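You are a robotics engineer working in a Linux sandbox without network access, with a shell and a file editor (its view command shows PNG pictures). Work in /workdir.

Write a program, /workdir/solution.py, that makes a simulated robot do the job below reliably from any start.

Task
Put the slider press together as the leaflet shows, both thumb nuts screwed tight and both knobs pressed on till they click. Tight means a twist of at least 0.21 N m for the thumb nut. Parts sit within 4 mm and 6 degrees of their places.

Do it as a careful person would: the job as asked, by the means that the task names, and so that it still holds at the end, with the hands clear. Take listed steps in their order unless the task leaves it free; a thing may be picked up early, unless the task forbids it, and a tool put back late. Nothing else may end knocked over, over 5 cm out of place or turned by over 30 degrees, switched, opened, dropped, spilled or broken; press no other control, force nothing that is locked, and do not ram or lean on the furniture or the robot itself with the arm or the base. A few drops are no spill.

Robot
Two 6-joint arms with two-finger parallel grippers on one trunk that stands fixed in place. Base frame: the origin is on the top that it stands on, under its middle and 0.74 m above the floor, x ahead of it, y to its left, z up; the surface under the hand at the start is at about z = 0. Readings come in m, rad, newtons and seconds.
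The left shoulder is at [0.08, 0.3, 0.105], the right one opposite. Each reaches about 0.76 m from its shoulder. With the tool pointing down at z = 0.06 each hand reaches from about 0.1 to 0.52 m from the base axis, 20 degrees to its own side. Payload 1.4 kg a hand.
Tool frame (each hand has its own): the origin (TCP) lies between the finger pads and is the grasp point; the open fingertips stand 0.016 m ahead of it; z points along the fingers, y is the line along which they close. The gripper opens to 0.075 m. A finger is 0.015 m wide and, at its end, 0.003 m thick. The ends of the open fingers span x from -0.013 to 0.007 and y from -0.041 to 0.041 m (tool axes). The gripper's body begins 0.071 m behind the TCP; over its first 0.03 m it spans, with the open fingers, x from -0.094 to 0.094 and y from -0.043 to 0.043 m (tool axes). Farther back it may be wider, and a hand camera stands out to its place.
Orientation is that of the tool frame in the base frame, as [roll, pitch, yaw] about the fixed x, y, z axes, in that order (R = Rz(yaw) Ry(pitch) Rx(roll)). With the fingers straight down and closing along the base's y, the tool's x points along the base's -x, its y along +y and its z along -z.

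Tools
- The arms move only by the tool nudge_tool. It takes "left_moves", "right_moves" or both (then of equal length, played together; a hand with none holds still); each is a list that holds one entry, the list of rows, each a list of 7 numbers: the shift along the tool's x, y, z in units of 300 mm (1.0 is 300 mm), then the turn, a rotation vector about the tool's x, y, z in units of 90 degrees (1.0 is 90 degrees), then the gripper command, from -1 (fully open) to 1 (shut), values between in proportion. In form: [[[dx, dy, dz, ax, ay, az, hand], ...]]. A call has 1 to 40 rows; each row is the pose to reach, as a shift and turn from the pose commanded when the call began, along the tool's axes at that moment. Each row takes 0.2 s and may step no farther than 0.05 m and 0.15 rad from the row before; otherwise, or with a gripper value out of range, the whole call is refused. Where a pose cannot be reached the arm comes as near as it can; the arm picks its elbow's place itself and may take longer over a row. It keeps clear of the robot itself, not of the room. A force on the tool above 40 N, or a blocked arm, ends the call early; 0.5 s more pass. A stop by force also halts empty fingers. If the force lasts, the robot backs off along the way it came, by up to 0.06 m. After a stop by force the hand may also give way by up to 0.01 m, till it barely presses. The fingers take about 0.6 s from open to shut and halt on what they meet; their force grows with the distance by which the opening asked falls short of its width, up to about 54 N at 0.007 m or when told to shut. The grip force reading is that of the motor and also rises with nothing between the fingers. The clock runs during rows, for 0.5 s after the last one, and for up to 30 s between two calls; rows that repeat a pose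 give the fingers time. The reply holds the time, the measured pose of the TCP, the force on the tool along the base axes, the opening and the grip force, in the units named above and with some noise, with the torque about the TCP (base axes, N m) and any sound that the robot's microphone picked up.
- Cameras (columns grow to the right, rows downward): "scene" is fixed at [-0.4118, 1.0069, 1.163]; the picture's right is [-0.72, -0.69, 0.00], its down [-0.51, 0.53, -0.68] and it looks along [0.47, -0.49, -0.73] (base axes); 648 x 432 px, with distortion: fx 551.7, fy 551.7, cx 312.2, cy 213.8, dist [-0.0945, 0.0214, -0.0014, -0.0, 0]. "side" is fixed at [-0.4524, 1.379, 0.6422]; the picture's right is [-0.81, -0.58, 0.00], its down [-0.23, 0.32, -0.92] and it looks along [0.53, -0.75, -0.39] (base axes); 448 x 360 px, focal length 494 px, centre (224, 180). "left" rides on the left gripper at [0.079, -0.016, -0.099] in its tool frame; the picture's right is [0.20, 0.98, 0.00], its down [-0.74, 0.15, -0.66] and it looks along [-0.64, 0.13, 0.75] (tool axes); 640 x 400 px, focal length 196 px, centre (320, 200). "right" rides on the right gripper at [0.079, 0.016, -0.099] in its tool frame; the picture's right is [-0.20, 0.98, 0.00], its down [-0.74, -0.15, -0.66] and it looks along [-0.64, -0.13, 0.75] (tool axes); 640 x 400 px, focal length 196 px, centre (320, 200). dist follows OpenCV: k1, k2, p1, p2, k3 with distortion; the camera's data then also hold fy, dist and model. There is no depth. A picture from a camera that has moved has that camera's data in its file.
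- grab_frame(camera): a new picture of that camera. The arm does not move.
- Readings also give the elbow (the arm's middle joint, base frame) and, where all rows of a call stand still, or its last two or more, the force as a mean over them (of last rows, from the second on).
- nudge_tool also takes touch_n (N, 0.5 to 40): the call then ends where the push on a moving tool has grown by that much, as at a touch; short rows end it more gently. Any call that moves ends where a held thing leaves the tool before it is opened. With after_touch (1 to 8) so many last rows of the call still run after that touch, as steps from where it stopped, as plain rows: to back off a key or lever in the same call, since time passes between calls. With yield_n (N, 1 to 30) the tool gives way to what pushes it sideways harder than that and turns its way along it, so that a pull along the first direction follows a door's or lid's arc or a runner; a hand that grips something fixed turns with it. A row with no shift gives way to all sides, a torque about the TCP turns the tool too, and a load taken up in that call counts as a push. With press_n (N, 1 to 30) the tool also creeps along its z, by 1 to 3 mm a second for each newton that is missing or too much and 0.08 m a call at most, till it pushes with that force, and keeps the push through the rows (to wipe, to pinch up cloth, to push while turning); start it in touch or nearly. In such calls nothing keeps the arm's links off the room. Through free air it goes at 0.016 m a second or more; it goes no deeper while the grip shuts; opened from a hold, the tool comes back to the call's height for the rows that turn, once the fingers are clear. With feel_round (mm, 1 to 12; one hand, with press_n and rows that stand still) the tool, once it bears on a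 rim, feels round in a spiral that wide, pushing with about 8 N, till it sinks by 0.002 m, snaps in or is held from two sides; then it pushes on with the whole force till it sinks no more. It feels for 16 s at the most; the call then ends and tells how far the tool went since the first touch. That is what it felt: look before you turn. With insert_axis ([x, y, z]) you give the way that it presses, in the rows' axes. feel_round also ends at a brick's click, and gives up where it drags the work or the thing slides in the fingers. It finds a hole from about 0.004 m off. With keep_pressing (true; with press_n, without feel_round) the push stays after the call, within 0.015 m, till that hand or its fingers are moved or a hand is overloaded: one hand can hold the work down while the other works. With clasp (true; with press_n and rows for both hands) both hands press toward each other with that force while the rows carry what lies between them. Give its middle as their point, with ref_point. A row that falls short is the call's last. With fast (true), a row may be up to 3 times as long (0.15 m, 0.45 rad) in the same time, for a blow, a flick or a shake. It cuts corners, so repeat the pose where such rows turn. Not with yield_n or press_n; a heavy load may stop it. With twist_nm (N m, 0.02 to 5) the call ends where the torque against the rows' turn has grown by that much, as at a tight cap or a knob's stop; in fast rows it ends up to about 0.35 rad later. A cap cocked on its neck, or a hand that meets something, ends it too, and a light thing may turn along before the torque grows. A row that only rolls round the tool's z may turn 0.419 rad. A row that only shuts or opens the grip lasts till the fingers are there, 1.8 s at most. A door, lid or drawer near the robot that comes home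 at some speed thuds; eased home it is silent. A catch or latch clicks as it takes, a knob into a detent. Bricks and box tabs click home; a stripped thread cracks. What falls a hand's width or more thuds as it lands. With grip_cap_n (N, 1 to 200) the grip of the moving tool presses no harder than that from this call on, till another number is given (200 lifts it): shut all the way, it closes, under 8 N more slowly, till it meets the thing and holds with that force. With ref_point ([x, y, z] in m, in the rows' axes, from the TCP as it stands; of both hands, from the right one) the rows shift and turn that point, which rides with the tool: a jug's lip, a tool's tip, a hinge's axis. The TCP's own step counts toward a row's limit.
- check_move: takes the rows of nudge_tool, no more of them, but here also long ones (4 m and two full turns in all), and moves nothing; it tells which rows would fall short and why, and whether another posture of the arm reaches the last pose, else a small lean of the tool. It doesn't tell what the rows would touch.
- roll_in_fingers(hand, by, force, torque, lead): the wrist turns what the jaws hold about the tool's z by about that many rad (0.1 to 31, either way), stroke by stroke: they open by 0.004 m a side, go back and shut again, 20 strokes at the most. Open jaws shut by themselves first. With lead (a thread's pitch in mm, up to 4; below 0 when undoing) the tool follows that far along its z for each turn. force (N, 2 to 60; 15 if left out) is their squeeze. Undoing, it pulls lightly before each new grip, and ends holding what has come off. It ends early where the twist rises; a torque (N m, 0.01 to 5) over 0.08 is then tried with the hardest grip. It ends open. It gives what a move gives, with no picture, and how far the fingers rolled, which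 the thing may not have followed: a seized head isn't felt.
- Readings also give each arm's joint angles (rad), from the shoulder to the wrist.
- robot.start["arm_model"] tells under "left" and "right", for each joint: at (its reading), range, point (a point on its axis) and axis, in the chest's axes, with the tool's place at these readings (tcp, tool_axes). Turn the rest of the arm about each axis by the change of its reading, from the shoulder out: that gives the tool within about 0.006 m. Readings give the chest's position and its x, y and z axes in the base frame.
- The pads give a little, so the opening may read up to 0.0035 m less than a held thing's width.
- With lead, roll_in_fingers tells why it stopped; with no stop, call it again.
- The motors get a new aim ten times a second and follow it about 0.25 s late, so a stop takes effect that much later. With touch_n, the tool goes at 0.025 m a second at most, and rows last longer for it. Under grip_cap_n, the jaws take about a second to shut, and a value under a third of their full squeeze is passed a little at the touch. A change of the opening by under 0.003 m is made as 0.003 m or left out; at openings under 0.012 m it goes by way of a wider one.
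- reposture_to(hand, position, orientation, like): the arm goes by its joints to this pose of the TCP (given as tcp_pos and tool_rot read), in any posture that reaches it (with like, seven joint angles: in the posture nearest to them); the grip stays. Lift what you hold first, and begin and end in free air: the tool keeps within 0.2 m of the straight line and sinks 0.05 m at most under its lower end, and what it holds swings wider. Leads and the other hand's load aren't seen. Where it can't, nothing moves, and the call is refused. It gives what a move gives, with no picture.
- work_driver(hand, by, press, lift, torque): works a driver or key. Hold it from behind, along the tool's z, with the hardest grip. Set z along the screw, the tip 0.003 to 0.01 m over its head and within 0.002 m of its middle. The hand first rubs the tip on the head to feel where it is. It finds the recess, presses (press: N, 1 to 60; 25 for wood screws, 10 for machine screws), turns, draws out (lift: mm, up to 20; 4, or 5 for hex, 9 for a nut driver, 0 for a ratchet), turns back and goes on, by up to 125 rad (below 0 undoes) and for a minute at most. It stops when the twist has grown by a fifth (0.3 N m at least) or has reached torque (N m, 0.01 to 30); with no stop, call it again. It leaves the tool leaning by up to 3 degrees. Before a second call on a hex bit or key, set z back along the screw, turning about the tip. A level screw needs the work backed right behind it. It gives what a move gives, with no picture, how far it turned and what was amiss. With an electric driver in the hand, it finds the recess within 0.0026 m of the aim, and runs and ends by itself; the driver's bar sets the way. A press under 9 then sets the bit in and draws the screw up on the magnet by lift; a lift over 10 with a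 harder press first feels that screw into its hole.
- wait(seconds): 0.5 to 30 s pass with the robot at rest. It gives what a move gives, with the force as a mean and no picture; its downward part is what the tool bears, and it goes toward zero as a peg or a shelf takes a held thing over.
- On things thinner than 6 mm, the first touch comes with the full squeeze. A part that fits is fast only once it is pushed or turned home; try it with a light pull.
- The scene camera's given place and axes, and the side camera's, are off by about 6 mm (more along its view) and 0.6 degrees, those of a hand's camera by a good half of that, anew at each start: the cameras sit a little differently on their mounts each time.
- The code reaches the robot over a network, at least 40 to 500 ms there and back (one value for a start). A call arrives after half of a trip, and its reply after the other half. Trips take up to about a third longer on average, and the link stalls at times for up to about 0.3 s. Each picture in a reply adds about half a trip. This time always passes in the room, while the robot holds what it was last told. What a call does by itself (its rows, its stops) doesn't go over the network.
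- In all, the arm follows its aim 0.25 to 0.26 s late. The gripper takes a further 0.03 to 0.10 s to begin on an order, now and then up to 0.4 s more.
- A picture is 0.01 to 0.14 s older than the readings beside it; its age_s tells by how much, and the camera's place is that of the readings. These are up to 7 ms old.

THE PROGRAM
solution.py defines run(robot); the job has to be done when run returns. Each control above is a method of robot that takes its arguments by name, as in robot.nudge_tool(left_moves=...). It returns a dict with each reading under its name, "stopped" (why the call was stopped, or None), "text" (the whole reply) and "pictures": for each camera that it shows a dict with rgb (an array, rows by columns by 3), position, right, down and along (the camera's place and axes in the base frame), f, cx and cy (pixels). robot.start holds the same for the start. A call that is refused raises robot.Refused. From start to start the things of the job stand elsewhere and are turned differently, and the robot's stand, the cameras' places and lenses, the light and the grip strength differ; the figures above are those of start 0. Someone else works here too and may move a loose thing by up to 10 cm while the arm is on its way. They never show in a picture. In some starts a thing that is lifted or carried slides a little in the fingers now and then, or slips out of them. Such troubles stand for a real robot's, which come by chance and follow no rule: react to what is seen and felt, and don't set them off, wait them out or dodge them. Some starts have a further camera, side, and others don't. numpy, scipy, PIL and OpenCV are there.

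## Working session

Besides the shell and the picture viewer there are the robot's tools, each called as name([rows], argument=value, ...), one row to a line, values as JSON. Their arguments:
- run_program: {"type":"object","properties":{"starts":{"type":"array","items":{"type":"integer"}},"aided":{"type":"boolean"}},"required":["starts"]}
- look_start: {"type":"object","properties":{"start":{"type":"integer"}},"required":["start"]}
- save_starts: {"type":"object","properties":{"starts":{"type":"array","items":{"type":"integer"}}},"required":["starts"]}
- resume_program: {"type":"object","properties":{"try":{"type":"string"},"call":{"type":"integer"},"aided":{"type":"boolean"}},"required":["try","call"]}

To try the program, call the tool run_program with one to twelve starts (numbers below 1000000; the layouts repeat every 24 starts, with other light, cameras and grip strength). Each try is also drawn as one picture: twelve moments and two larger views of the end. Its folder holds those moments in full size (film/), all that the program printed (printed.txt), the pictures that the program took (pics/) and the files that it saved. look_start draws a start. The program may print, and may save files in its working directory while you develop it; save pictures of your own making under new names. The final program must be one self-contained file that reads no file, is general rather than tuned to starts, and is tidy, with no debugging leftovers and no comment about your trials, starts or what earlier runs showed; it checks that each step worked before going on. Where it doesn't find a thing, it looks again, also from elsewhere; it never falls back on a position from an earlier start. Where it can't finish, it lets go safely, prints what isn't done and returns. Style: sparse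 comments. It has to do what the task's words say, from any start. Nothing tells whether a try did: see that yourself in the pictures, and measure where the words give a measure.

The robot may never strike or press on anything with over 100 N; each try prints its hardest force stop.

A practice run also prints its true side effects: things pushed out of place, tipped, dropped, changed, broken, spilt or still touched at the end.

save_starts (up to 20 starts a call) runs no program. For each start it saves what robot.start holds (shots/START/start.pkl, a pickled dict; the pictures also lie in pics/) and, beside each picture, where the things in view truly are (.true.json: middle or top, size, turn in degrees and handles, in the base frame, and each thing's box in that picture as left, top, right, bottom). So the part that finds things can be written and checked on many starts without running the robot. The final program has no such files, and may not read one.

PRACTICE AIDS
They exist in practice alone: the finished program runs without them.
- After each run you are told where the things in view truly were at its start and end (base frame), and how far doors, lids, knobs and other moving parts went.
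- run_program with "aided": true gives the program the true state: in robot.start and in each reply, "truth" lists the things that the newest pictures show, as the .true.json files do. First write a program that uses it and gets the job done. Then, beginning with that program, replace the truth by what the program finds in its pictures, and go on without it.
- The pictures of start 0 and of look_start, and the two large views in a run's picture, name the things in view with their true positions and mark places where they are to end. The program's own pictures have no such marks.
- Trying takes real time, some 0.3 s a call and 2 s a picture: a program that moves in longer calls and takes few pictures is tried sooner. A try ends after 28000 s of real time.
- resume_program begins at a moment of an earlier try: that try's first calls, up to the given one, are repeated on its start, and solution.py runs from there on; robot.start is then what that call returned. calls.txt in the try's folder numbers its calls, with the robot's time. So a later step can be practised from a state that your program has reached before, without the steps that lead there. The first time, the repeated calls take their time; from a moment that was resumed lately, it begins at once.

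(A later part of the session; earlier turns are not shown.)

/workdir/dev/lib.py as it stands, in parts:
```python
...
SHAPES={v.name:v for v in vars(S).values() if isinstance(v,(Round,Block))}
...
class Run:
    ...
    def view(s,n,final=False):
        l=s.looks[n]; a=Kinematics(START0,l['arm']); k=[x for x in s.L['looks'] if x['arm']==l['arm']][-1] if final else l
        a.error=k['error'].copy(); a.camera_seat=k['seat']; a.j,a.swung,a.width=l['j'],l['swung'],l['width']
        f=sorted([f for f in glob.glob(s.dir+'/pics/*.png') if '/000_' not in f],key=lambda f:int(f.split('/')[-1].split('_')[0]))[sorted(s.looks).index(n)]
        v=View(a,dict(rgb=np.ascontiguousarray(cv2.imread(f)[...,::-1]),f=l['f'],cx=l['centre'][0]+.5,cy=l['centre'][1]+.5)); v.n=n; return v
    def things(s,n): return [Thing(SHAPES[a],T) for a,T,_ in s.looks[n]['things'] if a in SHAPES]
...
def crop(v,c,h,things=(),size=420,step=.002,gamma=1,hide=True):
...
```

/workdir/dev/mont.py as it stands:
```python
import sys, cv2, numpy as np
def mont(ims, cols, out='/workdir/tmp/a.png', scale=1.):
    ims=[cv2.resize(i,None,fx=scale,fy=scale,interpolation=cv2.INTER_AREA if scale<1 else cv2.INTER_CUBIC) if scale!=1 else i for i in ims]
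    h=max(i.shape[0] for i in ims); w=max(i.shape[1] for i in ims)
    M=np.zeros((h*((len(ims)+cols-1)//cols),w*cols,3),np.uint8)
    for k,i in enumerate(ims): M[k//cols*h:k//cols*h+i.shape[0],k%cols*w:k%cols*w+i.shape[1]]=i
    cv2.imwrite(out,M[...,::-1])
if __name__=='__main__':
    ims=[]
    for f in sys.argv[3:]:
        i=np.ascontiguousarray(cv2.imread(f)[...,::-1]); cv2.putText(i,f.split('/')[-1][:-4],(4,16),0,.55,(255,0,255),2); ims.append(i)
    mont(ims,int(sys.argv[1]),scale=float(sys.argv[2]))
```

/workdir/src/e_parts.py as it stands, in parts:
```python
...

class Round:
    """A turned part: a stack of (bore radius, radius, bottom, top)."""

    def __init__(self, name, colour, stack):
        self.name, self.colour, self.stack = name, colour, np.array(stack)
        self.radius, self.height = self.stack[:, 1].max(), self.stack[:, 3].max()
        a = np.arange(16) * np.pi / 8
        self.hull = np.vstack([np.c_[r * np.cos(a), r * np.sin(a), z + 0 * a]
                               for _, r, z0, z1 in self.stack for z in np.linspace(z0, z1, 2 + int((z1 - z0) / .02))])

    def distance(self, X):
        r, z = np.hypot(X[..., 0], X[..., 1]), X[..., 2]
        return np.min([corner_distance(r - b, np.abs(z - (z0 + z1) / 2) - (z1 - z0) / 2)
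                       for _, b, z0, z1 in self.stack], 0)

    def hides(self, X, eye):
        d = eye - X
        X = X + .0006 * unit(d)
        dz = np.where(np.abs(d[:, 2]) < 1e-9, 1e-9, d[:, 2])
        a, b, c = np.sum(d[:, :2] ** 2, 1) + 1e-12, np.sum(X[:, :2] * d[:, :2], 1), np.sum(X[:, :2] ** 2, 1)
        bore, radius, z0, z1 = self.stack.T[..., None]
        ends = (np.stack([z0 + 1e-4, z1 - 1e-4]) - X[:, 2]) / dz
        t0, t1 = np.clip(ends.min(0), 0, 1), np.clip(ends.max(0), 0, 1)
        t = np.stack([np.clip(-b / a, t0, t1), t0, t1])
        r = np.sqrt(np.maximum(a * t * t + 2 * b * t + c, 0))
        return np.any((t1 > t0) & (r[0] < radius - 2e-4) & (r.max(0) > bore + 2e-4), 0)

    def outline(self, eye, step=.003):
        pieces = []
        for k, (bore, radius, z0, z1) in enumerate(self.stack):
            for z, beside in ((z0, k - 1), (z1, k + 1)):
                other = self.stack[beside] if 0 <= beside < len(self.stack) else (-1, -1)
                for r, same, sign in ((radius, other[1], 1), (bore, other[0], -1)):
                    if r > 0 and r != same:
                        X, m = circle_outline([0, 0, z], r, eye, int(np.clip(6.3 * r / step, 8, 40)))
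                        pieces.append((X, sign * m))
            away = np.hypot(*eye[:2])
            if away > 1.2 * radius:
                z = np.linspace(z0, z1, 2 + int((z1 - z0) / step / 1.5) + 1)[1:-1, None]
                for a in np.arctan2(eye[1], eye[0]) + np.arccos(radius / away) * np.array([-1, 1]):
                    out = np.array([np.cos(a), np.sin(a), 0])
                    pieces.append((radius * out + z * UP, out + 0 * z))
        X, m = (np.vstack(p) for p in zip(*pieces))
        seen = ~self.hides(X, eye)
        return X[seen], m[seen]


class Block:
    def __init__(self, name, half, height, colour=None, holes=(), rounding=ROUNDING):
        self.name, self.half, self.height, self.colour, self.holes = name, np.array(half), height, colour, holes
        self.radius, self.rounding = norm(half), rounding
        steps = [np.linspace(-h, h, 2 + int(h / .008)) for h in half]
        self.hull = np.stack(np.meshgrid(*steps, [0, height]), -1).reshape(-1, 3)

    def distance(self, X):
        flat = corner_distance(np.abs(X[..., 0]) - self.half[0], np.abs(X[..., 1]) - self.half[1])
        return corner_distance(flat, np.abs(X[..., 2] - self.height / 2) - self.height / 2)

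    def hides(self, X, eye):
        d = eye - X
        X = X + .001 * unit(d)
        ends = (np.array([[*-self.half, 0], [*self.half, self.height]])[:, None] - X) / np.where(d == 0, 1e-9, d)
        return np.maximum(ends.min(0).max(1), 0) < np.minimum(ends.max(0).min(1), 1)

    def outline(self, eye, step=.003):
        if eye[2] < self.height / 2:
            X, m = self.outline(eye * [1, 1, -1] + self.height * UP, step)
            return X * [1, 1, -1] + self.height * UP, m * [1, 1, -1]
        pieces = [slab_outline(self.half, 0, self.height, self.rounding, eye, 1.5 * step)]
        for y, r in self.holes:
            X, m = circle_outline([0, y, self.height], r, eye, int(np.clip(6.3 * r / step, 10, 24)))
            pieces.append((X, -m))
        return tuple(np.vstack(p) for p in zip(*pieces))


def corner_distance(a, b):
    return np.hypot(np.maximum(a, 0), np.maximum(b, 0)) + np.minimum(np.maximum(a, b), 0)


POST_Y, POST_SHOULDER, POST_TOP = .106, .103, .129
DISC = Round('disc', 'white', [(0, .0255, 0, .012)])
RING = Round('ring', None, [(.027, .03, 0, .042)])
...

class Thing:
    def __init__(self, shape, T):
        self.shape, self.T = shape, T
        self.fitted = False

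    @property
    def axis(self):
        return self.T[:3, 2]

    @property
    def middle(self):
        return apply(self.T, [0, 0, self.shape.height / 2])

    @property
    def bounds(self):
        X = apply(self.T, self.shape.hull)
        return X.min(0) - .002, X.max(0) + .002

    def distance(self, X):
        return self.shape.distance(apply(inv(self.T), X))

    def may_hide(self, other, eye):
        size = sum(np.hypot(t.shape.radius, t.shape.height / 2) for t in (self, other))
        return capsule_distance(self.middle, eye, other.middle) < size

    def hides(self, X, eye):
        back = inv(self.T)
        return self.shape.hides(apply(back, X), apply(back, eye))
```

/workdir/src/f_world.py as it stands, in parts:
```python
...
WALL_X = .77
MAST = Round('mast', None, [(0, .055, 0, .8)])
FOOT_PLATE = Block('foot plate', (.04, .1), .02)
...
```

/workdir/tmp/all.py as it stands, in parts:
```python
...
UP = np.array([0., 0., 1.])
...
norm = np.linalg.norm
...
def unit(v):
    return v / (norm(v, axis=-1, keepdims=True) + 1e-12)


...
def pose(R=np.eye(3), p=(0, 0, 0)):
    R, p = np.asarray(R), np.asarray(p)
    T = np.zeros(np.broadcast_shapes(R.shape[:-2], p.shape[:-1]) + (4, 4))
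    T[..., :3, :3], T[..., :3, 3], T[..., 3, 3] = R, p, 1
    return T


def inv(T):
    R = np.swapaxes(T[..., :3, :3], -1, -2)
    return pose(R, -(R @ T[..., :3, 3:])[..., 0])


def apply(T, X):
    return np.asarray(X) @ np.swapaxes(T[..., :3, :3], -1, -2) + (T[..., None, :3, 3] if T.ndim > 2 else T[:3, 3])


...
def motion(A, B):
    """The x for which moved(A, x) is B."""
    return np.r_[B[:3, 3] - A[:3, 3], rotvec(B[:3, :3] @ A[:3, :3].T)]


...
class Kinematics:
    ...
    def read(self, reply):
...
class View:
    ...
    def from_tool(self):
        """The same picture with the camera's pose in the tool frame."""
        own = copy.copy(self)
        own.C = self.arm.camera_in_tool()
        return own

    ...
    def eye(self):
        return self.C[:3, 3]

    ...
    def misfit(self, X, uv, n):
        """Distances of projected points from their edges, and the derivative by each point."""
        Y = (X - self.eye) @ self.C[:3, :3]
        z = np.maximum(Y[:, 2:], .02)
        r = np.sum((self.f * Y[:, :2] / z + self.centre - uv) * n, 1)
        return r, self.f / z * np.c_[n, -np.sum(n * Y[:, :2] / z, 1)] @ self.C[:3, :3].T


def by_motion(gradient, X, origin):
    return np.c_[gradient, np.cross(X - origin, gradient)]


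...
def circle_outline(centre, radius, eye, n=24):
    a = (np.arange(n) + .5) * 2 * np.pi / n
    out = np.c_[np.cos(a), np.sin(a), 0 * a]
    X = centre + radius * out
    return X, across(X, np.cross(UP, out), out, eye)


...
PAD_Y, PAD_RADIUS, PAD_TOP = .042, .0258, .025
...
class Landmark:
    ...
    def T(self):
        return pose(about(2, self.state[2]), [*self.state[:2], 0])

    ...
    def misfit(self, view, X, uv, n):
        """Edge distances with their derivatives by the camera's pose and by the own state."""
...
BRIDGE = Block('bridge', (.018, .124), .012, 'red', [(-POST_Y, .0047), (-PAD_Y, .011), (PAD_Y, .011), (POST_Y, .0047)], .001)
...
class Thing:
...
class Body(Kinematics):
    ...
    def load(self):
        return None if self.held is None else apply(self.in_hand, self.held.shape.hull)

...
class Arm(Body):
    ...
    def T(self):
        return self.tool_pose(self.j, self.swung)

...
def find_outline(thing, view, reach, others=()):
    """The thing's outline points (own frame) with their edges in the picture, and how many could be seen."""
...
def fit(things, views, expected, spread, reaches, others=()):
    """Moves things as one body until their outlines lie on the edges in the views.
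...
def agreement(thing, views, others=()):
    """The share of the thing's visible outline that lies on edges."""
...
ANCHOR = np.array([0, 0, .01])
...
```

resume_program(try="019_start25", call=396, aided=true)

```text
start 25: the program ran to its end; ended at 1054 s after 59 calls; force stops 0; side effects: none; picture: runs/020_start25/film.png
truly, at the start (base frame, m): press bridge middle [0.366, 0.378, 0.014], turned -84.0 degrees; forming disc middle [0.452, 0.172, 0.006], turned -125.0 degrees; forming ring middle [0.176, 0.289, 0.029], turned 123.0 degrees; plunger middle [0.256, -0.227, 0.061], turned -78.0 degrees; guide bush middle [0.156, 0.485, 0.019], turned -61.0 degrees; forming disc middle [0.161, 0.413, 0.014], turned -78.0 degrees; forming ring middle [0.451, 0.387, 0.026], turned 12.0 degrees; plunger middle [0.517, -0.185, 0.057], turned -42.0 degrees; guide bush middle [0.342, 0.624, 0.011], turned -125.0 degrees; thumb nut middle [0.049, -0.136, 0.008], turned -83.0 degrees; press knob middle [0.355, -0.098, 0.025], turned 99.0 degrees; thumb nut middle [0.419, -0.077, 0.016], turned 116.0 degrees; press knob middle [0.255, -0.084, 0.025], turned -19.0 degrees; blue board middle [0.351, -0.207, 0.004], turned -91.0 degrees; blue board middle [0.291, 0.404, 0.004], turned -88.0 degrees; press base middle [0.308, 0.1, 0.065], turned -90.0 degrees
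truly, at the end (base frame, m): press bridge middle [0.308, 0.1, 0.109], turned 90.0 degrees; forming ring middle [0.308, 0.058, 0.04], turned 101.0 degrees; plunger middle [0.309, 0.058, 0.09], turned -50.0 degrees; guide bush middle [0.156, 0.485, 0.019], turned -61.0 degrees; forming ring middle [0.308, 0.143, 0.04], turned -40.0 degrees; plunger middle [0.308, 0.142, 0.09], turned 11.0 degrees; guide bush middle [0.307, 0.143, 0.115], turned 163.0 degrees; thumb nut middle [0.049, -0.136, 0.008], turned -83.0 degrees; press knob middle [0.355, -0.098, 0.025], turned 99.0 degrees; thumb nut middle [0.308, -0.007, 0.123], turned 70.0 degrees; press knob middle [0.307, 0.142, 0.146], turned 11.0 degrees; press base middle [0.308, 0.1, 0.065], turned -90.0 degrees; blue board middle [0.291, 0.404, 0.004], turned -88.0 degrees; leaflet middle [0.609, 0.085, 0.133], turned -91.0 degrees; blue board middle [0.351, -0.207, 0.004], turned -91.0 degrees
mean force: [0.16, -1.0, 0.39]']
 F 25 412 mine [-5.5  3.  97.4  1.   1.8 -0.2] [([0.307, 0.143, 0.115], 2)] [ 1.8 -3.9 23.2] [ 0.05 -0.03  0.12] [-1. 70. 86. 74. 11.  1.] ['left_mean force: [1.16, -1.53, 22.46]', 'right_mean force: [0.54, -0.55, 0.25]']
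 after 414 [ 0.6  0.2  0.1 -0.  -0.4  0.1] [([0.307, 0.143, 0.115], 2)]
 left 417 [([0.307, 0.143, 0.115], 2)]
# state 417 bush home
pitch 37.5 1.2406619094776348
# state 434 above
 F 4 437 mine [  0.2   1.1 129.    0.2   0.3   0. ] [([0.307, 0.143, 0.115], 2), ([0.307, 0.144, 0.148], 1)] [ 0.2 -0.1  1. ] [-0.08 -0.13  0.02] [-3.  9. 10. 57.  1.  1.] ['left_mean force: [0.44, -1.47, 1.19]', 'right_mean force: [0.01, -0.65, 0.22]']
 F 8 439 mine [ -0.1   0.7 127.7   0.2   0.1  -0.2] [([0.307, 0.143, 0.115], 2), ([0.307, 0.144, 0.147], 1)] [ 0.9 -0.8  7.6] [ 0.03 -0.04  0.01] [ -0.  25.  35. 100.   1.   2.] ['left_mean force: [1.37, -0.51, 7.75]', 'right_mean force: [-0.27, -0.38, 0.14]']
 F 12 441 mine [ -1.5   1.7 126.6   0.3   0.1  -0.1] [([0.307, 0.143, 0.115], 2), ([0.307, 0.144, 0.147], 1)] [ 1.2 -1.3 11.4] [0.11 0.02 0.  ] [  1.  43.  53. 144.  -1.   1.] ['left_mean force: [1.87, -1.09, 12.36]', 'right_mean force: [0.28, -0.52, -0.05]']
 F 16 443 mine [ -1.9   2.4 122.9   0.7   0.7  -0.1] [([0.307, 0.143, 0.115], 2), ([0.307, 0.144, 0.147], 1)] [-0.4  0.  13.3] [ 0.03 -0.07  0.04] [ -0.  48.  73. 189.  -1.   2.] ['left_mean force: [-0.42, -0.57, 12.73]', 'right_mean force: [0.04, -0.22, 0.15]']
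   call 444 nudge_tool None {'heard': 'snap'}
 F 20 445 mine [ -3.6   3.2 119.    0.9   0.9  -0.1] [([0.307, 0.143, 0.115], 2), ([0.307, 0.144, 0.146], 1)] [ 0.8  0.4 18.2] [ 0.07  0.02 -0.04] [  2.  66.  89. 233.  -3.  -1.] ['left_mean force: [0.66, 0.03, 17.73]', 'right_mean force: [-0.22, -0.34, 0.28]', 'heard: snap']
 F 25 447 mine [ -4.3   3.2 117.9   0.8   0.8  -0.2] [([0.307, 0.143, 0.115], 2), ([0.307, 0.144, 0.146], 1)] [ 1.4 -0.6 26. ] [0.12 0.12 0.02] [  3.  87. 121. 285.  -1.   1.] ['left_mean force: [2.3, -1.56, 26.05]', 'right_mean force: [0.29, -0.23, 0.08]']
 F 30 449 mine [ -4.5   3.4 116.8   0.9   0.8  -0.2] [([0.307, 0.143, 0.115], 2), ([0.307, 0.144, 0.146], 1)] [-0.5  0.4 30.5] [ 0.08  0.04 -0.02] [  3. 105. 144. 346.  -1.  -0.] ['left_mean force: [-0.41, 0.93, 29.5]', 'right_mean force: [0.02, -0.11, 0.46]']
 after 452 [ 0.9  0.1  0.1 -0.   2.8  0.1] [([0.307, 0.143, 0.115], 2), ([0.308, 0.143, 0.146], 1)]
 left 455 [([0.307, 0.143, 0.115], 2), ([0.307, 0.142, 0.146], 0)]
# state 455 knob
```

```bash
cd /workdir; head -9 runs/020_start25/printed.txt | cut -c1-230; cat > tmp/v.py <<'E'
import sys; sys.path.insert(0,'/workdir/dev')
from lib import *
R=Run('020'); print(sorted(R.looks))
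ims=[]
for n in (400,404,412,414,417,437,443,445,449,452,455):
    if n not in R.looks: continue
    v=R.view(n); base=[t for t in R.things(n) if t.shape is BRIDGE][0].T
    ims.append(crop(v,apply(base,[0,.042,.03]),.04,size=400,gamma=.6))
mont(ims,4)
E
python3 tmp/v.py
```

```text
 F 4 402 mine [ -0.8   0.1 112.7   0.2   0.3  -0.1] [([0.308, 0.142, 0.124], 3)] [ 0.4 -1.3  4.1] [0.09 0.03 0.04] [ 1.  8. 19.  9.  2.  1.] ['left_mean force: [0.07, -1.11, 3.44]', 'right_mean force: [0.55, -0.91, 0.46]']
 F 8 404 mine [ -1.6   0.1 110.4   0.3   0.4  -0.1] [([0.308, 0.142, 0.122], 3)] [ 1.9 -1.   8.2] [0.03 0.04 0.  ] [ 3. 22. 25. 29.  2. -2.] ['left_mean force: [1.77, -1.29, 8.21]', 'right_mean force: [0.08, -0.98, 0.53]']
 F 12 406 mine [ -2.    0.6 109.1   0.3   0.4  -0.1] [([0.307, 0.142, 0.121], 3)] [ 0.7 -1.  10.7] [0.03 0.05 0.01] [ 2. 37. 43. 38.  3. -1.] ['left_mean force: [0.83, -0.49, 10.76]', 'right_mean force: [0.29, -0.46, 0.26]']
 F 16 408 mine [ -2.6   1.1 107.4   0.3   0.5  -0.1] [([0.307, 0.143, 0.12], 3)] [ 0.1 -0.9 14.3] [ 0.1  -0.03 -0.02] [ 1. 54. 53. 54.  5. -1.] ['left_mean force: [0.57, -1.64, 14.75]', 'right_mean force: [0.34, -0.71, 0.45]']
 F 20 410 mine [ -3.7   1.6 103.    0.6   1.   -0.2] [([0.307, 0.143, 0.116], 3)] [-0.9  0.9 16.5] [-0.04 -0.14  0.  ] [ 1. 61. 65. 67.  8. -0.] ['left_mean force: [-0.25, -0.32, 16.97]', 'right_mean force: [0.16, -1.0, 0.39]']
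 F 25 412 mine [-5.5  3.  97.4  1.   1.8 -0.2] [([0.307, 0.143, 0.115], 2)] [ 1.8 -3.9 23.2] [ 0.05 -0.03  0.12] [-1. 70. 86. 74. 11.  1.] ['left_mean force: [1.16, -1.53, 22.46]', 'right_mean force: [0.54, -0.55, 0.25]']
 after 414 [ 0.6  0.2  0.1 -0.  -0.4  0.1] [([0.307, 0.143, 0.115], 2)]
 left 417 [([0.307, 0.143, 0.115], 2)]
# state 417 bush home
[400, 402, 404, 406, 408, 410, 412, 414, 417, 420, 428, 432, 437, 439, 441, 443, 445, 447, 449, 452, 455]
```

View /workdir/tmp/a.png

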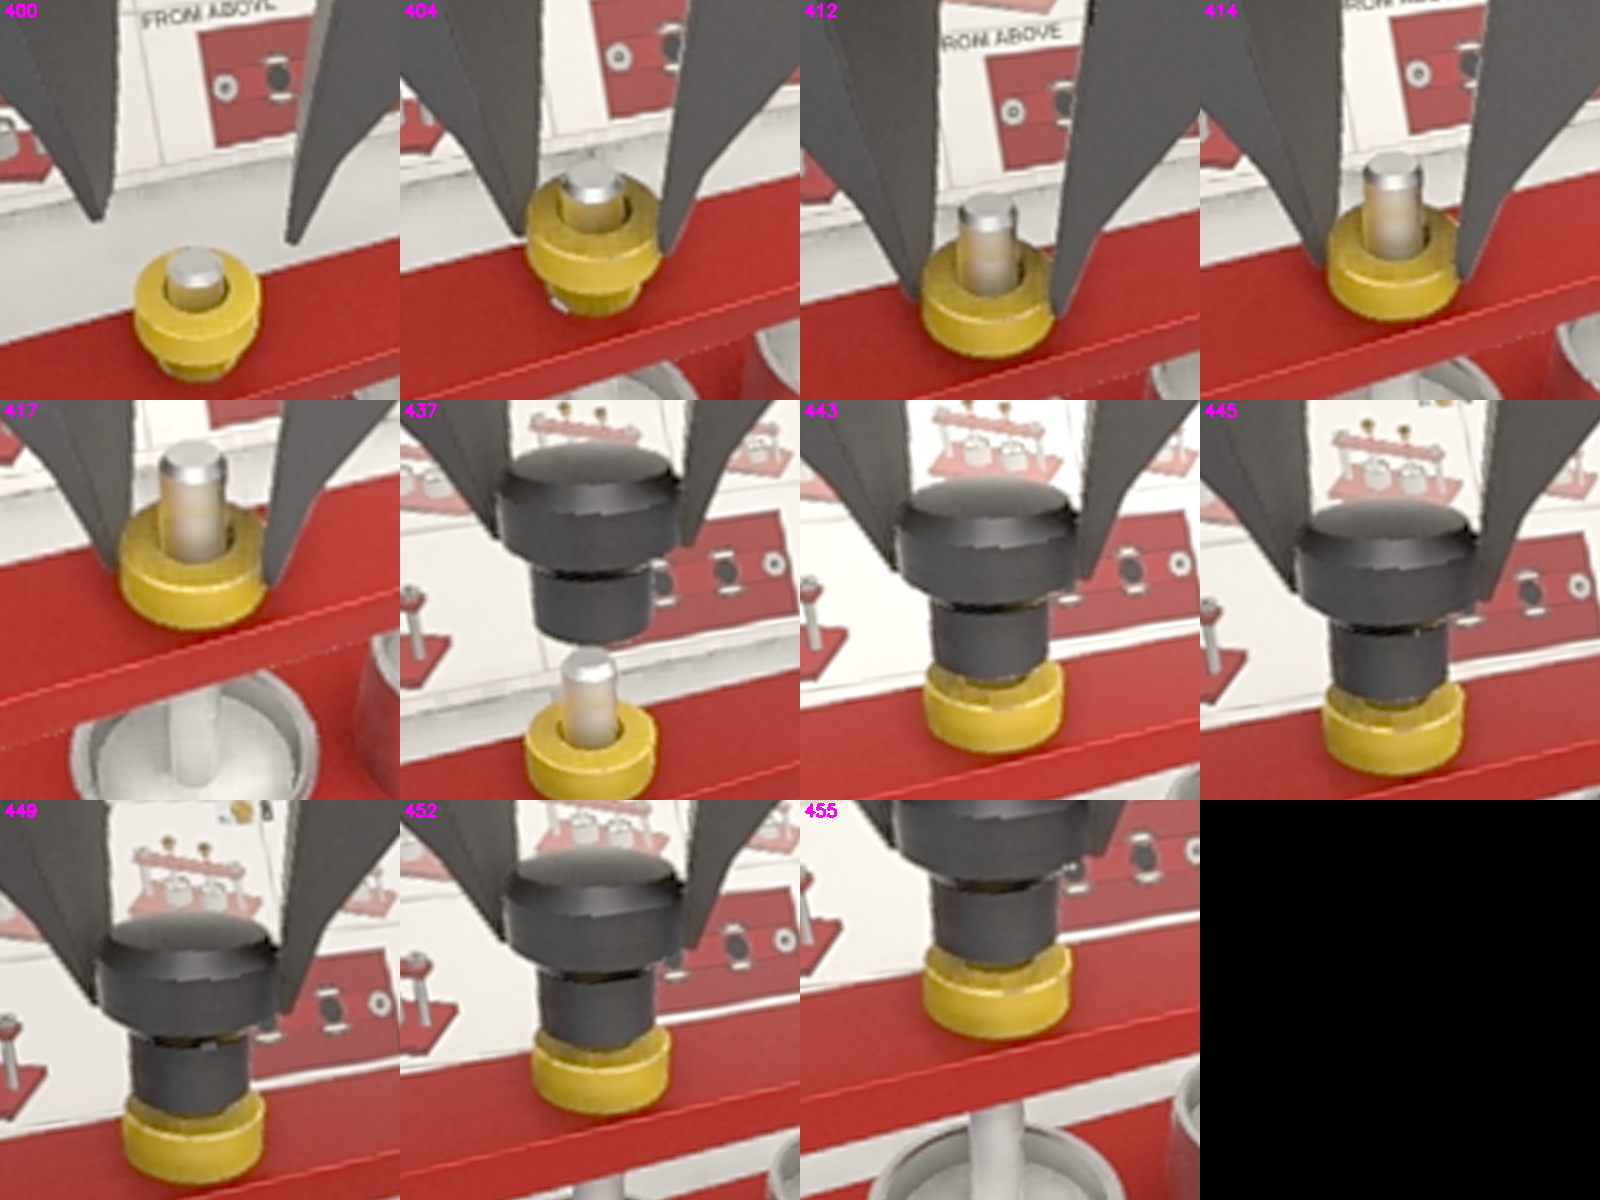

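```bash
cd /workdir
cat > tmp/v.py <<'E'
import sys; sys.path.insert(0,'/workdir/dev')
from lib import *
import json
sz={}
for f in glob.glob('/workdir/shots/*/pics/*.true.json'):
    d=json.load(open(f)); d=d if isinstance(d,list) else d.get('things',d)
    for t in d:
        if t['tilt']%180==0: sz.setdefault(t['name'],set()).add(tuple(t['size']))
for k,v in sz.items(): print(k,sorted(v)[:3],len(v))
ims=[]
for run,shape,k in (('014','disc',0),('014','disc',1),('014','ring',0),('014','ring',1),('014','plunger',0),('014','plunger',1),('014','bridge',1),('015','thumb nut',0),('015','thumb nut',1),('019','bush',0),('020','knob',1),('019','knob',0)):
    R=Run(run); ns=[n for n,l in R.looks.items() if l['held']==shape]
    n=ns[k] if k==0 else ns[min(len(ns)-1,4 if run=='014' and shape!='bridge' else 1)]; v=R.view(n).from_tool(); t=Thing(SHAPES[shape],R.looks[n]['in_hand'])
    c=t.middle if shape!='plunger' else apply(t.T,[0,0,.008])
    ims.append(crop(v,c,{'bridge':.06,'plunger':.035}.get(shape,1.35*t.shape.radius),size=400,gamma=.6 if shape=='knob' else 1.5))
mont(ims,4)
E
python3 tmp/v.py
```

```text
press bridge [(0.248, 0.036, 0.012)] 1
forming disc [(0.051, 0.051, 0.012)] 1
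forming ring [(0.06, 0.06, 0.042)] 1
plunger [(0.051, 0.051, 0.106)] 1
guide bush [(0.028, 0.028, 0.022)] 1
thumb nut [(0.03, 0.03, 0.015)] 1
press knob [(0.034, 0.034, 0.034)] 1
blue board [(0.27, 0.28, 0.008)] 1
press base [(0.26, 0.13, 0.129)] 1
leaflet [(0.42, 0.193, 0.265)] 1
```

View /workdir/tmp/a.png

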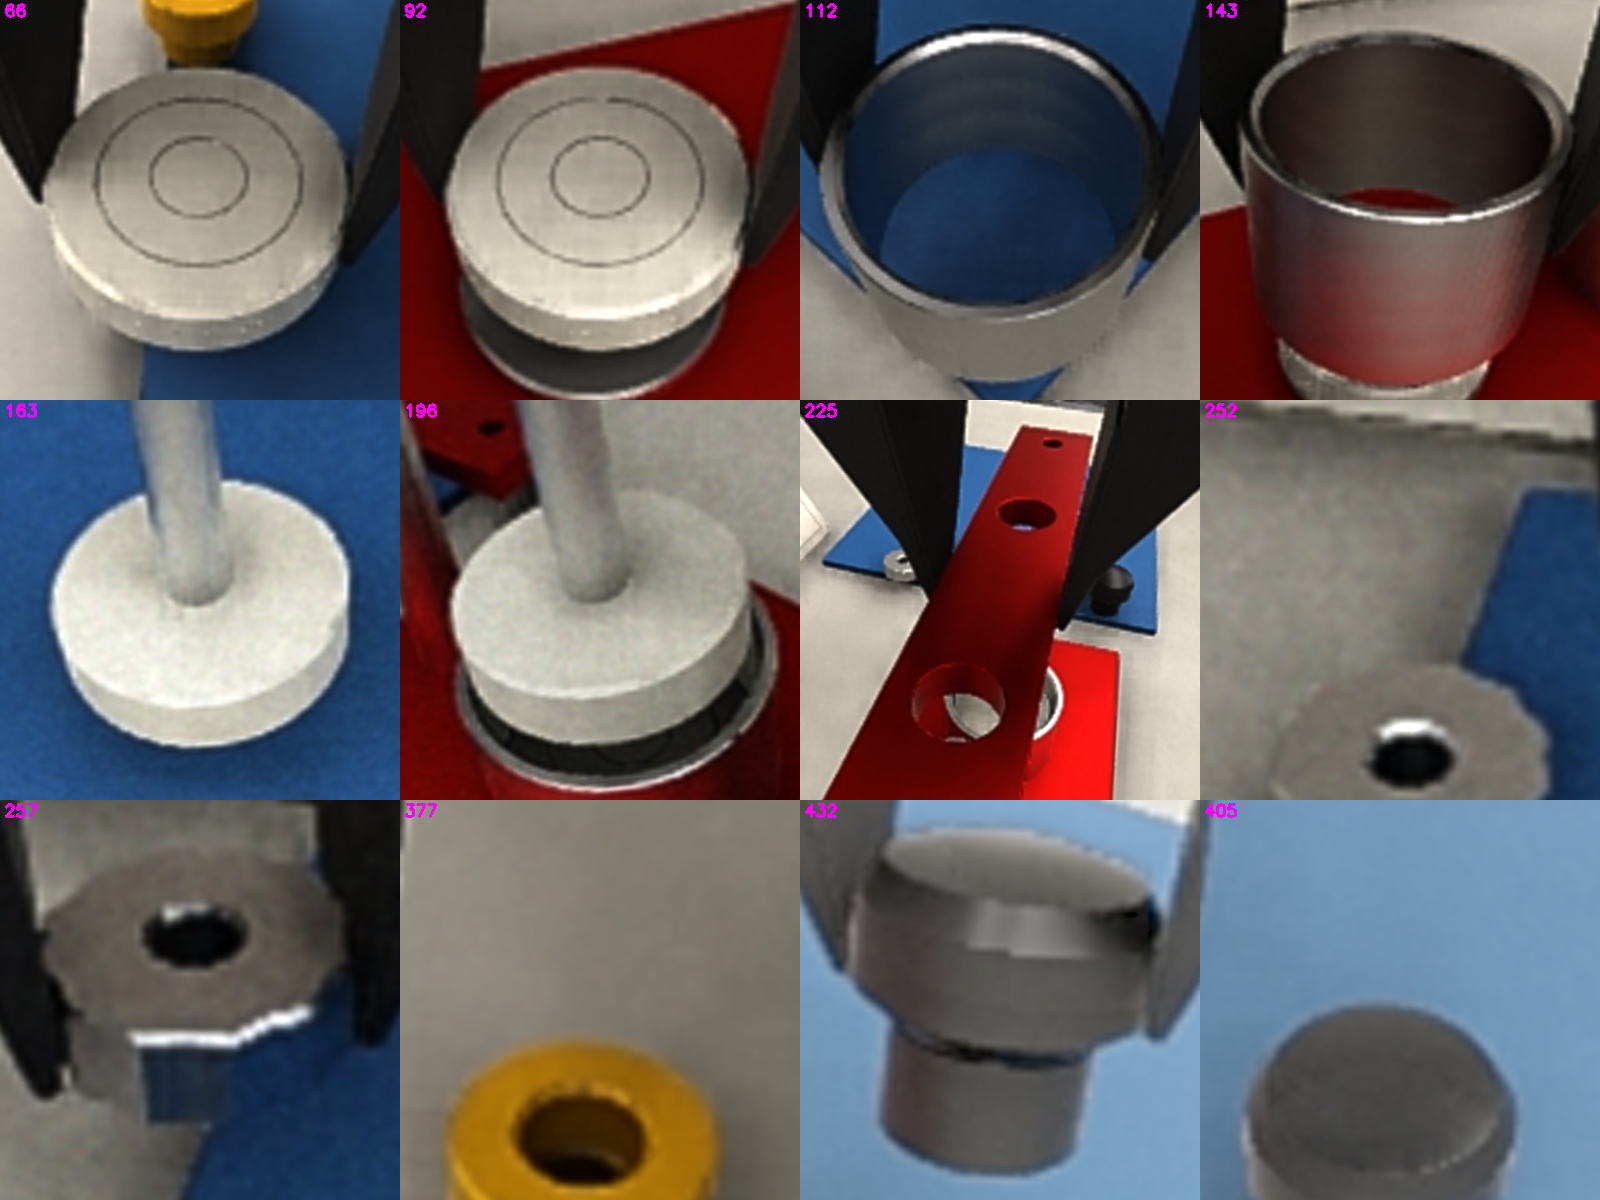

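```bash
cd /workdir; python3 - <<'E'
s=open('dev/lib.py').read()
s=s.replace("[sorted(s.looks).index(n)]","[sorted(s.looks).index(n)-len(s.looks)]")
open('dev/lib.py','w').write(s)
s=open('src/e_parts.py').read()
a=s.index('class Round:'); b=s.index('class Block:')
s=s[:a]+'''class Round:
    """A turned part: its section as (radius, height) in mm, up the outside and down the bore."""

    def __init__(self, name, colour, outside, bore=(), lines=()):
        self.name, self.colour = name, colour
        self.outside, self.lines = np.array(outside) / 1000, np.reshape(lines, (-1, 2)) / 1000
        self.section = np.vstack([self.outside, np.array(bore or [(0, outside[-1][1]), (0, outside[0][1])]) / 1000])
        self.radius, self.height = self.outside.max(0)
        a = np.arange(16) * np.pi / 8
        self.hull = np.vstack([np.c_[r * np.cos(a), r * np.sin(a), z + 0 * a] for p, q in zip(self.outside, self.outside[1:])
                               for r, z in np.linspace(p, q, 2 + int(norm(q - p) / .02))])
        self.hull = np.unique(self.hull, axis=0)

    def distance(self, X):
        r, z = np.hypot(X[..., 0], X[..., 1]), X[..., 2]
        return np.min([corner_distance(r - max(r0, r1), np.abs(z - (z0 + z1) / 2) - (z1 - z0) / 2)
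                       for (r0, z0), (r1, z1) in zip(self.outside, self.outside[1:]) if z1 > z0], 0)

    def hides(self, X, eye):
        d = eye - X
        dz = np.where(np.abs(d[:, 2]) < 1e-7, 1e-7, d[:, 2])
        (r0, z0), (r1, z1) = self.section.T[..., None], np.roll(self.section, -1, 0).T[..., None]
        ends = np.stack([z0 - X[:, 2] - 1e-7, z1 - X[:, 2] + 1e-7]) / dz
        # Along each ray, within each band of the section: the squared radius less that of the band's cone.
        slope = (r1 - r0) / (ends[1] - ends[0])
        first = r0 - slope * ends[0]
        a, b, c = np.sum(d[:, :2] ** 2, 1), np.sum(X[:, :2] * d[:, :2], 1), np.sum(X[:, :2] ** 2, 1)
        t0, t1 = np.clip(ends.min(0), 0, 1), np.clip(ends.max(0), 0, 1)
        t = np.stack([t0, t1, np.clip((slope * first - b) / (a - slope ** 2 + 1e-15), t0, t1)])
        beyond = a * t * t + 2 * b * t + c - (first + slope * t) ** 2
        return np.any((t1 > t0) & (beyond.min(0) < 0) & (beyond.max(0) > 0), 0)

    def outline(self, eye, step=.003):
        along = unit(np.roll(self.section, -1, 0) - self.section)
        faces = along[:, ::-1] * [1, -1]
        corners = unit(faces + np.roll(faces, 1, 0))
        pieces = []
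        for (r, z), (out, up) in zip([*self.section, *self.lines], [*corners, *[(0, 1)] * len(self.lines)]):
            if r > 0:
                X, m = circle_outline([0, 0, z], r, eye, int(np.clip(6.3 * r / step, 8, 40)))
                pieces.append((X, m, X * [1, 1, 0] * out / r + up * UP))
        for p, q, (out, up) in zip(self.outside, self.outside[1:], faces):
            turn = (p[0] * out - up * (eye[2] - p[1])) / (out * np.hypot(*eye[:2]) + 1e-9)
            if abs(turn) < .9 and norm(q - p) > .003:
                r, z = np.linspace(p, q, 3 + int(norm(q - p) / step / 1.5))[1:-1].T[..., None]
                for a in np.arctan2(eye[1], eye[0]) + np.arccos(turn) * np.array([-1, 1]):
                    radial = np.array([np.cos(a), np.sin(a), 0])
                    pieces.append((r * radial + z * UP, *[out * radial + up * UP + 0 * z] * 2))
        X, m, lift = (np.vstack(p) for p in zip(*pieces))
        seen = ~self.hides(X + 1e-4 * lift, eye)
        return X[seen], m[seen]


'''+s[b:]
a=s.index("DISC = Round"); b=s.index("class Thing")
s=s[:a]+'''DISC = Round('disc', 'white', [(25.3, 0), (25.3, 12)], lines=[(8, 12), (17, 12)])
RING = Round('ring', None, [(30, 0), (30, 42)], [(27, 42), (27, 0)])
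PLUNGER = Round('plunger', 'white', [(25.5, 0), (25.5, 12), (6, 12), (6, 104.5), (4.5, 106)])
NUT = Round('thumb nut', None, [(14.5, 0), (14.5, 15)], [(4.5, 15), (4.5, 0)])
BUSH = Round('bush', 'yellow', [(9.5, 0), (9.5, 11), (13.7, 11), (13.7, 22)], [(6.8, 22), (6.8, 0)])
KNOB = Round('knob', 'black', [(11.5, 0), (11.5, 16), (17, 19), (17, 30), (14, 34)], [(0, 34), (0, 14), (6.3, 14), (6.3, 0)])
BRIDGE = Block('bridge', (.018, .124), .012, 'red', [(-POST_Y, .0047), (-PAD_Y, .0102), (PAD_Y, .0102), (POST_Y, .0047)], .001)
POST = Round('post', None, [(8, 19), (8, 103), (4, 103), (4, 127.7), (2.7, 129)])
PAD = Round('pad', None, [(25.8, 19), (25.8, 25), (3, 25), (3, 30)])


'''+s[b:]
s=s.replace("        return self.shape.hides(apply(back, X), apply(back, eye))","        return self.shape.hides(apply(back, X + .0008 * unit(eye - X)), apply(back, eye))")
s=s.replace("        X = X + .001 * unit(d)\n","")
open('src/e_parts.py','w').write(s)
s=open('src/f_world.py').read()
s=s.replace("MAST = Round('mast', None, [(0, .055, 0, .8)])","MAST = Round('mast', None, [(55, 0), (55, 800)])")
open('src/f_world.py','w').write(s)
E
cat > dev/t_prof.py <<'E'
from lib import *
# episodes: the same physical placement seen in several views (base frame) or one in-hand view
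def episodes(name):
    out=[]
    for run in ('011','013','014','015','016','019','020'):
        R=Run(run); last=None
        for f in R.L['fits']:
            if len(f['n'])!=1 or f['n'][0] not in R.looks: continue
            th=[(a,T) for a,_,T in f['things']]
            if name not in [a for a,_ in th]: continue
            v=R.view(f['n'][0]); v.C=f['C'][0]; l=R.looks[v.n]
            kind='press' if len(th)>1 else 'hand' if v.eye[2]<0 else 'table'
            others=[Thing(SHAPES[a],T) for a,T in th if a in SHAPES] + ([Thing(SHAPES[a],T) for a,T,h in l['things'] if h] if kind=='press' else [])
            for t in others[:len(th)]:
                if t.shape.name==name: out.append((run,kind,v,t,others))
    return out
def refit(E):
    for run,kind,v,t,others in E:
        if not hasattr(t,'T0'): t.T0=t.T.copy()
        t.T=t.T0.copy(); sp=[.002,.0004,.002,.006,.03,.02] if kind=='hand' else [.002,.002,.0005,.01,.01,.01]
        fit([t],[v],pose(p=ANCHOR if kind=='hand' else t.middle),sp,(3,2),others)
def dims(shape,E,fixed):
    P=np.vstack([shape.section,shape.lines]); n=len(P); H=np.eye(2*n)/.0007**2; b=np.zeros(2*n); cnt=np.zeros(n)
    for k in fixed: H[k,k]=1e12
    for run,kind,v,t,others in E:
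        X,uv,nn,st,_=find_outline(t,v,2,others); W=apply(t.T,X); r,g=v.misfit(W,uv,nn); gl=g@t.T[:3,:3]
        rz=np.c_[np.hypot(X[:,0],X[:,1]),X[:,2]]; D=np.zeros((len(X),n))
        for i,p in enumerate(rz):
            d=norm(P-p,axis=1)
            if d.min()<1e-6: D[i,d.argmin()]=1
            else:
                m=len(shape.outside); e=[d[k]+d[k+1]-norm(P[k]-P[k+1]) for k in range(m-1)]; k=int(np.argmin(e)); D[i,k],D[i,k+1]=d[k+1]/(d[k]+d[k+1]),d[k]/(d[k]+d[k+1])
        gr=np.sum(gl[:,:2]*unit(X[:,:2]),1); Jd=np.stack([D*gr[:,None],D*gl[:,2:]],-1).reshape(len(X),-1)
        o=ANCHOR if kind=='hand' else t.middle; w=np.sqrt(np.minimum(st/20,1))/(.8*(1+(r/.8)**2)); cnt+=D.sum(0)
        sp=np.array([.002,.0004,.002,.006,.03,.02] if kind=='hand' else [.002,.002,.0005,.01,.01,.01])
        x0=motion(pose(p=o),t.T@inv(t.T0)@pose(p=o))
        J=np.vstack([np.c_[by_motion(g,W,o),Jd,-r]*w[:,None],np.c_[np.diag(1/sp),np.zeros((6,2*n)),-x0/sp*0]]); M=J.T@J
        M=M[6:,6:]-M[6:,:6]@np.linalg.solve(M[:6,:6],M[:6,6:]); H+=M[:-1,:-1]/10; b+=M[:-1,-1]/10
    x=np.linalg.solve(H,b).reshape(-1,2); sd=np.sqrt(np.diag(np.linalg.inv(H))).reshape(-1,2)
    return P+x,sd,cnt
if __name__=='__main__':
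    ims=[]
    for name in sys.argv[1:]:
        shape=SHAPES[name]; E=episodes(name); print(name,len(E),[sum(e[1]==k for e in E) for k in('hand','table','press')])
        m,ns=len(shape.outside),len(shape.section); P0=np.vstack([shape.section,shape.lines])
        fixed=[1]+[2*k+1 for k in range(len(P0)) if P0[k,1]==shape.height or P0[k,1]==P0[0,1]]+[2*k for k in range(len(P0)) if P0[k,0]==0]
        for it in range(3):
            refit(E); a0=np.mean([agreement(t,[v],o) for _,_,v,t,o in E]); P,sd,cnt=dims(shape,E,fixed)
            shape.__init__(name,shape.colour,(P[:m]*1e3).tolist(),(P[m:ns]*1e3).tolist(),(P[ns:]*1e3).tolist()); print('  agree',round(a0,3))
        print(np.c_[P0*1e3,P*1e3,sd*1e3,cnt])
        for kind in('hand','table','press'):
            for run,_,v,t,o in [e for e in E if e[1]==kind][::-max(1,sum(e[1]==kind for e in E)//2)][:2]:
                ims.append(crop(v,t.middle,1.25*max(shape.radius,shape.height/2),[t],size=330,gamma=.6 if name=='knob' else 1.2))
    mont(ims,5)
E
cd dev; time python3 t_prof.py disc ring plunger
```

```text
disc 68 [12, 4, 52]Traceback (most recent call last):
  File "/workdir/dev/t_prof.py", line 48, in <module>
    refit(E); a0=np.mean([agreement(t,[v],o) for _,_,v,t,o in E]); P,sd,cnt=dims(shape,E,fixed)
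                                                                            ~~~~^^^^^^^^^^^^^^^
  File "/workdir/dev/t_prof.py", line 33, in dims
    gr=np.sum(gl[:,:2]*unit(X[:,:2]),1); Jd=np.stack([D*gr[:,None],D*gl[:,2:]],-1).reshape(len(X),-1)
                                            ~~~~~~~~~~~~~~~~~~~~~~~~~~~~~~~~~~~~~~~~~~~~~~^^^^^^^^^^^
ValueError: cannot reshape array of size 0 into shape (0,newaxis)

real	0m1.322s
user	0m1.348s
sys	0m0.143s
```

View /workdir/tmp/a.png

```text
The path /workdir/tmp/a.png does not exist. Please provide a valid path.
```

```bash
cd /workdir/dev; sed -i 's/X,uv,nn,st,_=find_outline(t,v,2,others); W=apply(t.T,X); r,g/X,uv,nn,st,_=find_outline(t,v,2,others)\n        if len(X)<25: continue\n        W=apply(t.T,X); r,g/; s/if t.shape.name==name: out.append/if t.shape.name==name and find_outline(t,v,2,others)[4]>20: out.append/' t_prof.py; time python3 t_prof.py disc ring plunger
```

```text
disc 37 [12, 4, 21]
  agree 0.739
  agree 0.749
  agree 0.75
[[  25.3     0.     25.38    0.      0.18    0.    394.33]
 [  25.3    12.     25.51   12.      0.14    0.    887.67]
 [   0.     12.      0.     12.      0.      0.      0.  ]
 [   0.      0.      0.      0.      0.      0.      0.  ]
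 [   8.     12.      7.94   12.      0.11    0.    622.  ]
 [  17.     12.     16.84   12.      0.11    0.   1054.  ]]
ring 53 [13, 5, 35]
  agree 0.653
  agree 0.654
  agree 0.652
[[  30.      0.     30.05    0.      0.18    0.    939.67]
 [  30.     42.     30.04   42.      0.12    0.   1614.33]
 [  27.     42.     27.15   42.      0.13    0.   1249.  ]
 [  27.      0.     27.11    0.      0.33    0.    205.  ]]
plunger 30 [12, 4, 14]
  agree 0.71
  agree 0.73
  agree 0.735
[[ 25.5    0.    25.67  -0.     0.25   0.   291.05]
 [ 25.5   12.    25.62  11.61   0.14   0.35 763.95]
 [  6.    12.     5.96  12.52   0.12   0.41 716.65]
 [  6.   104.5    6.01 104.07   0.1    0.27 567.35]
 [  4.5  106.     4.41 106.     0.21   0.   168.  ]
 [  0.   106.     0.   106.     0.     0.     0.  ]
 [  0.     0.     0.     0.     0.     0.     0.  ]]
real	0m5.252s
user	0m5.169s
sys	0m0.261s
```

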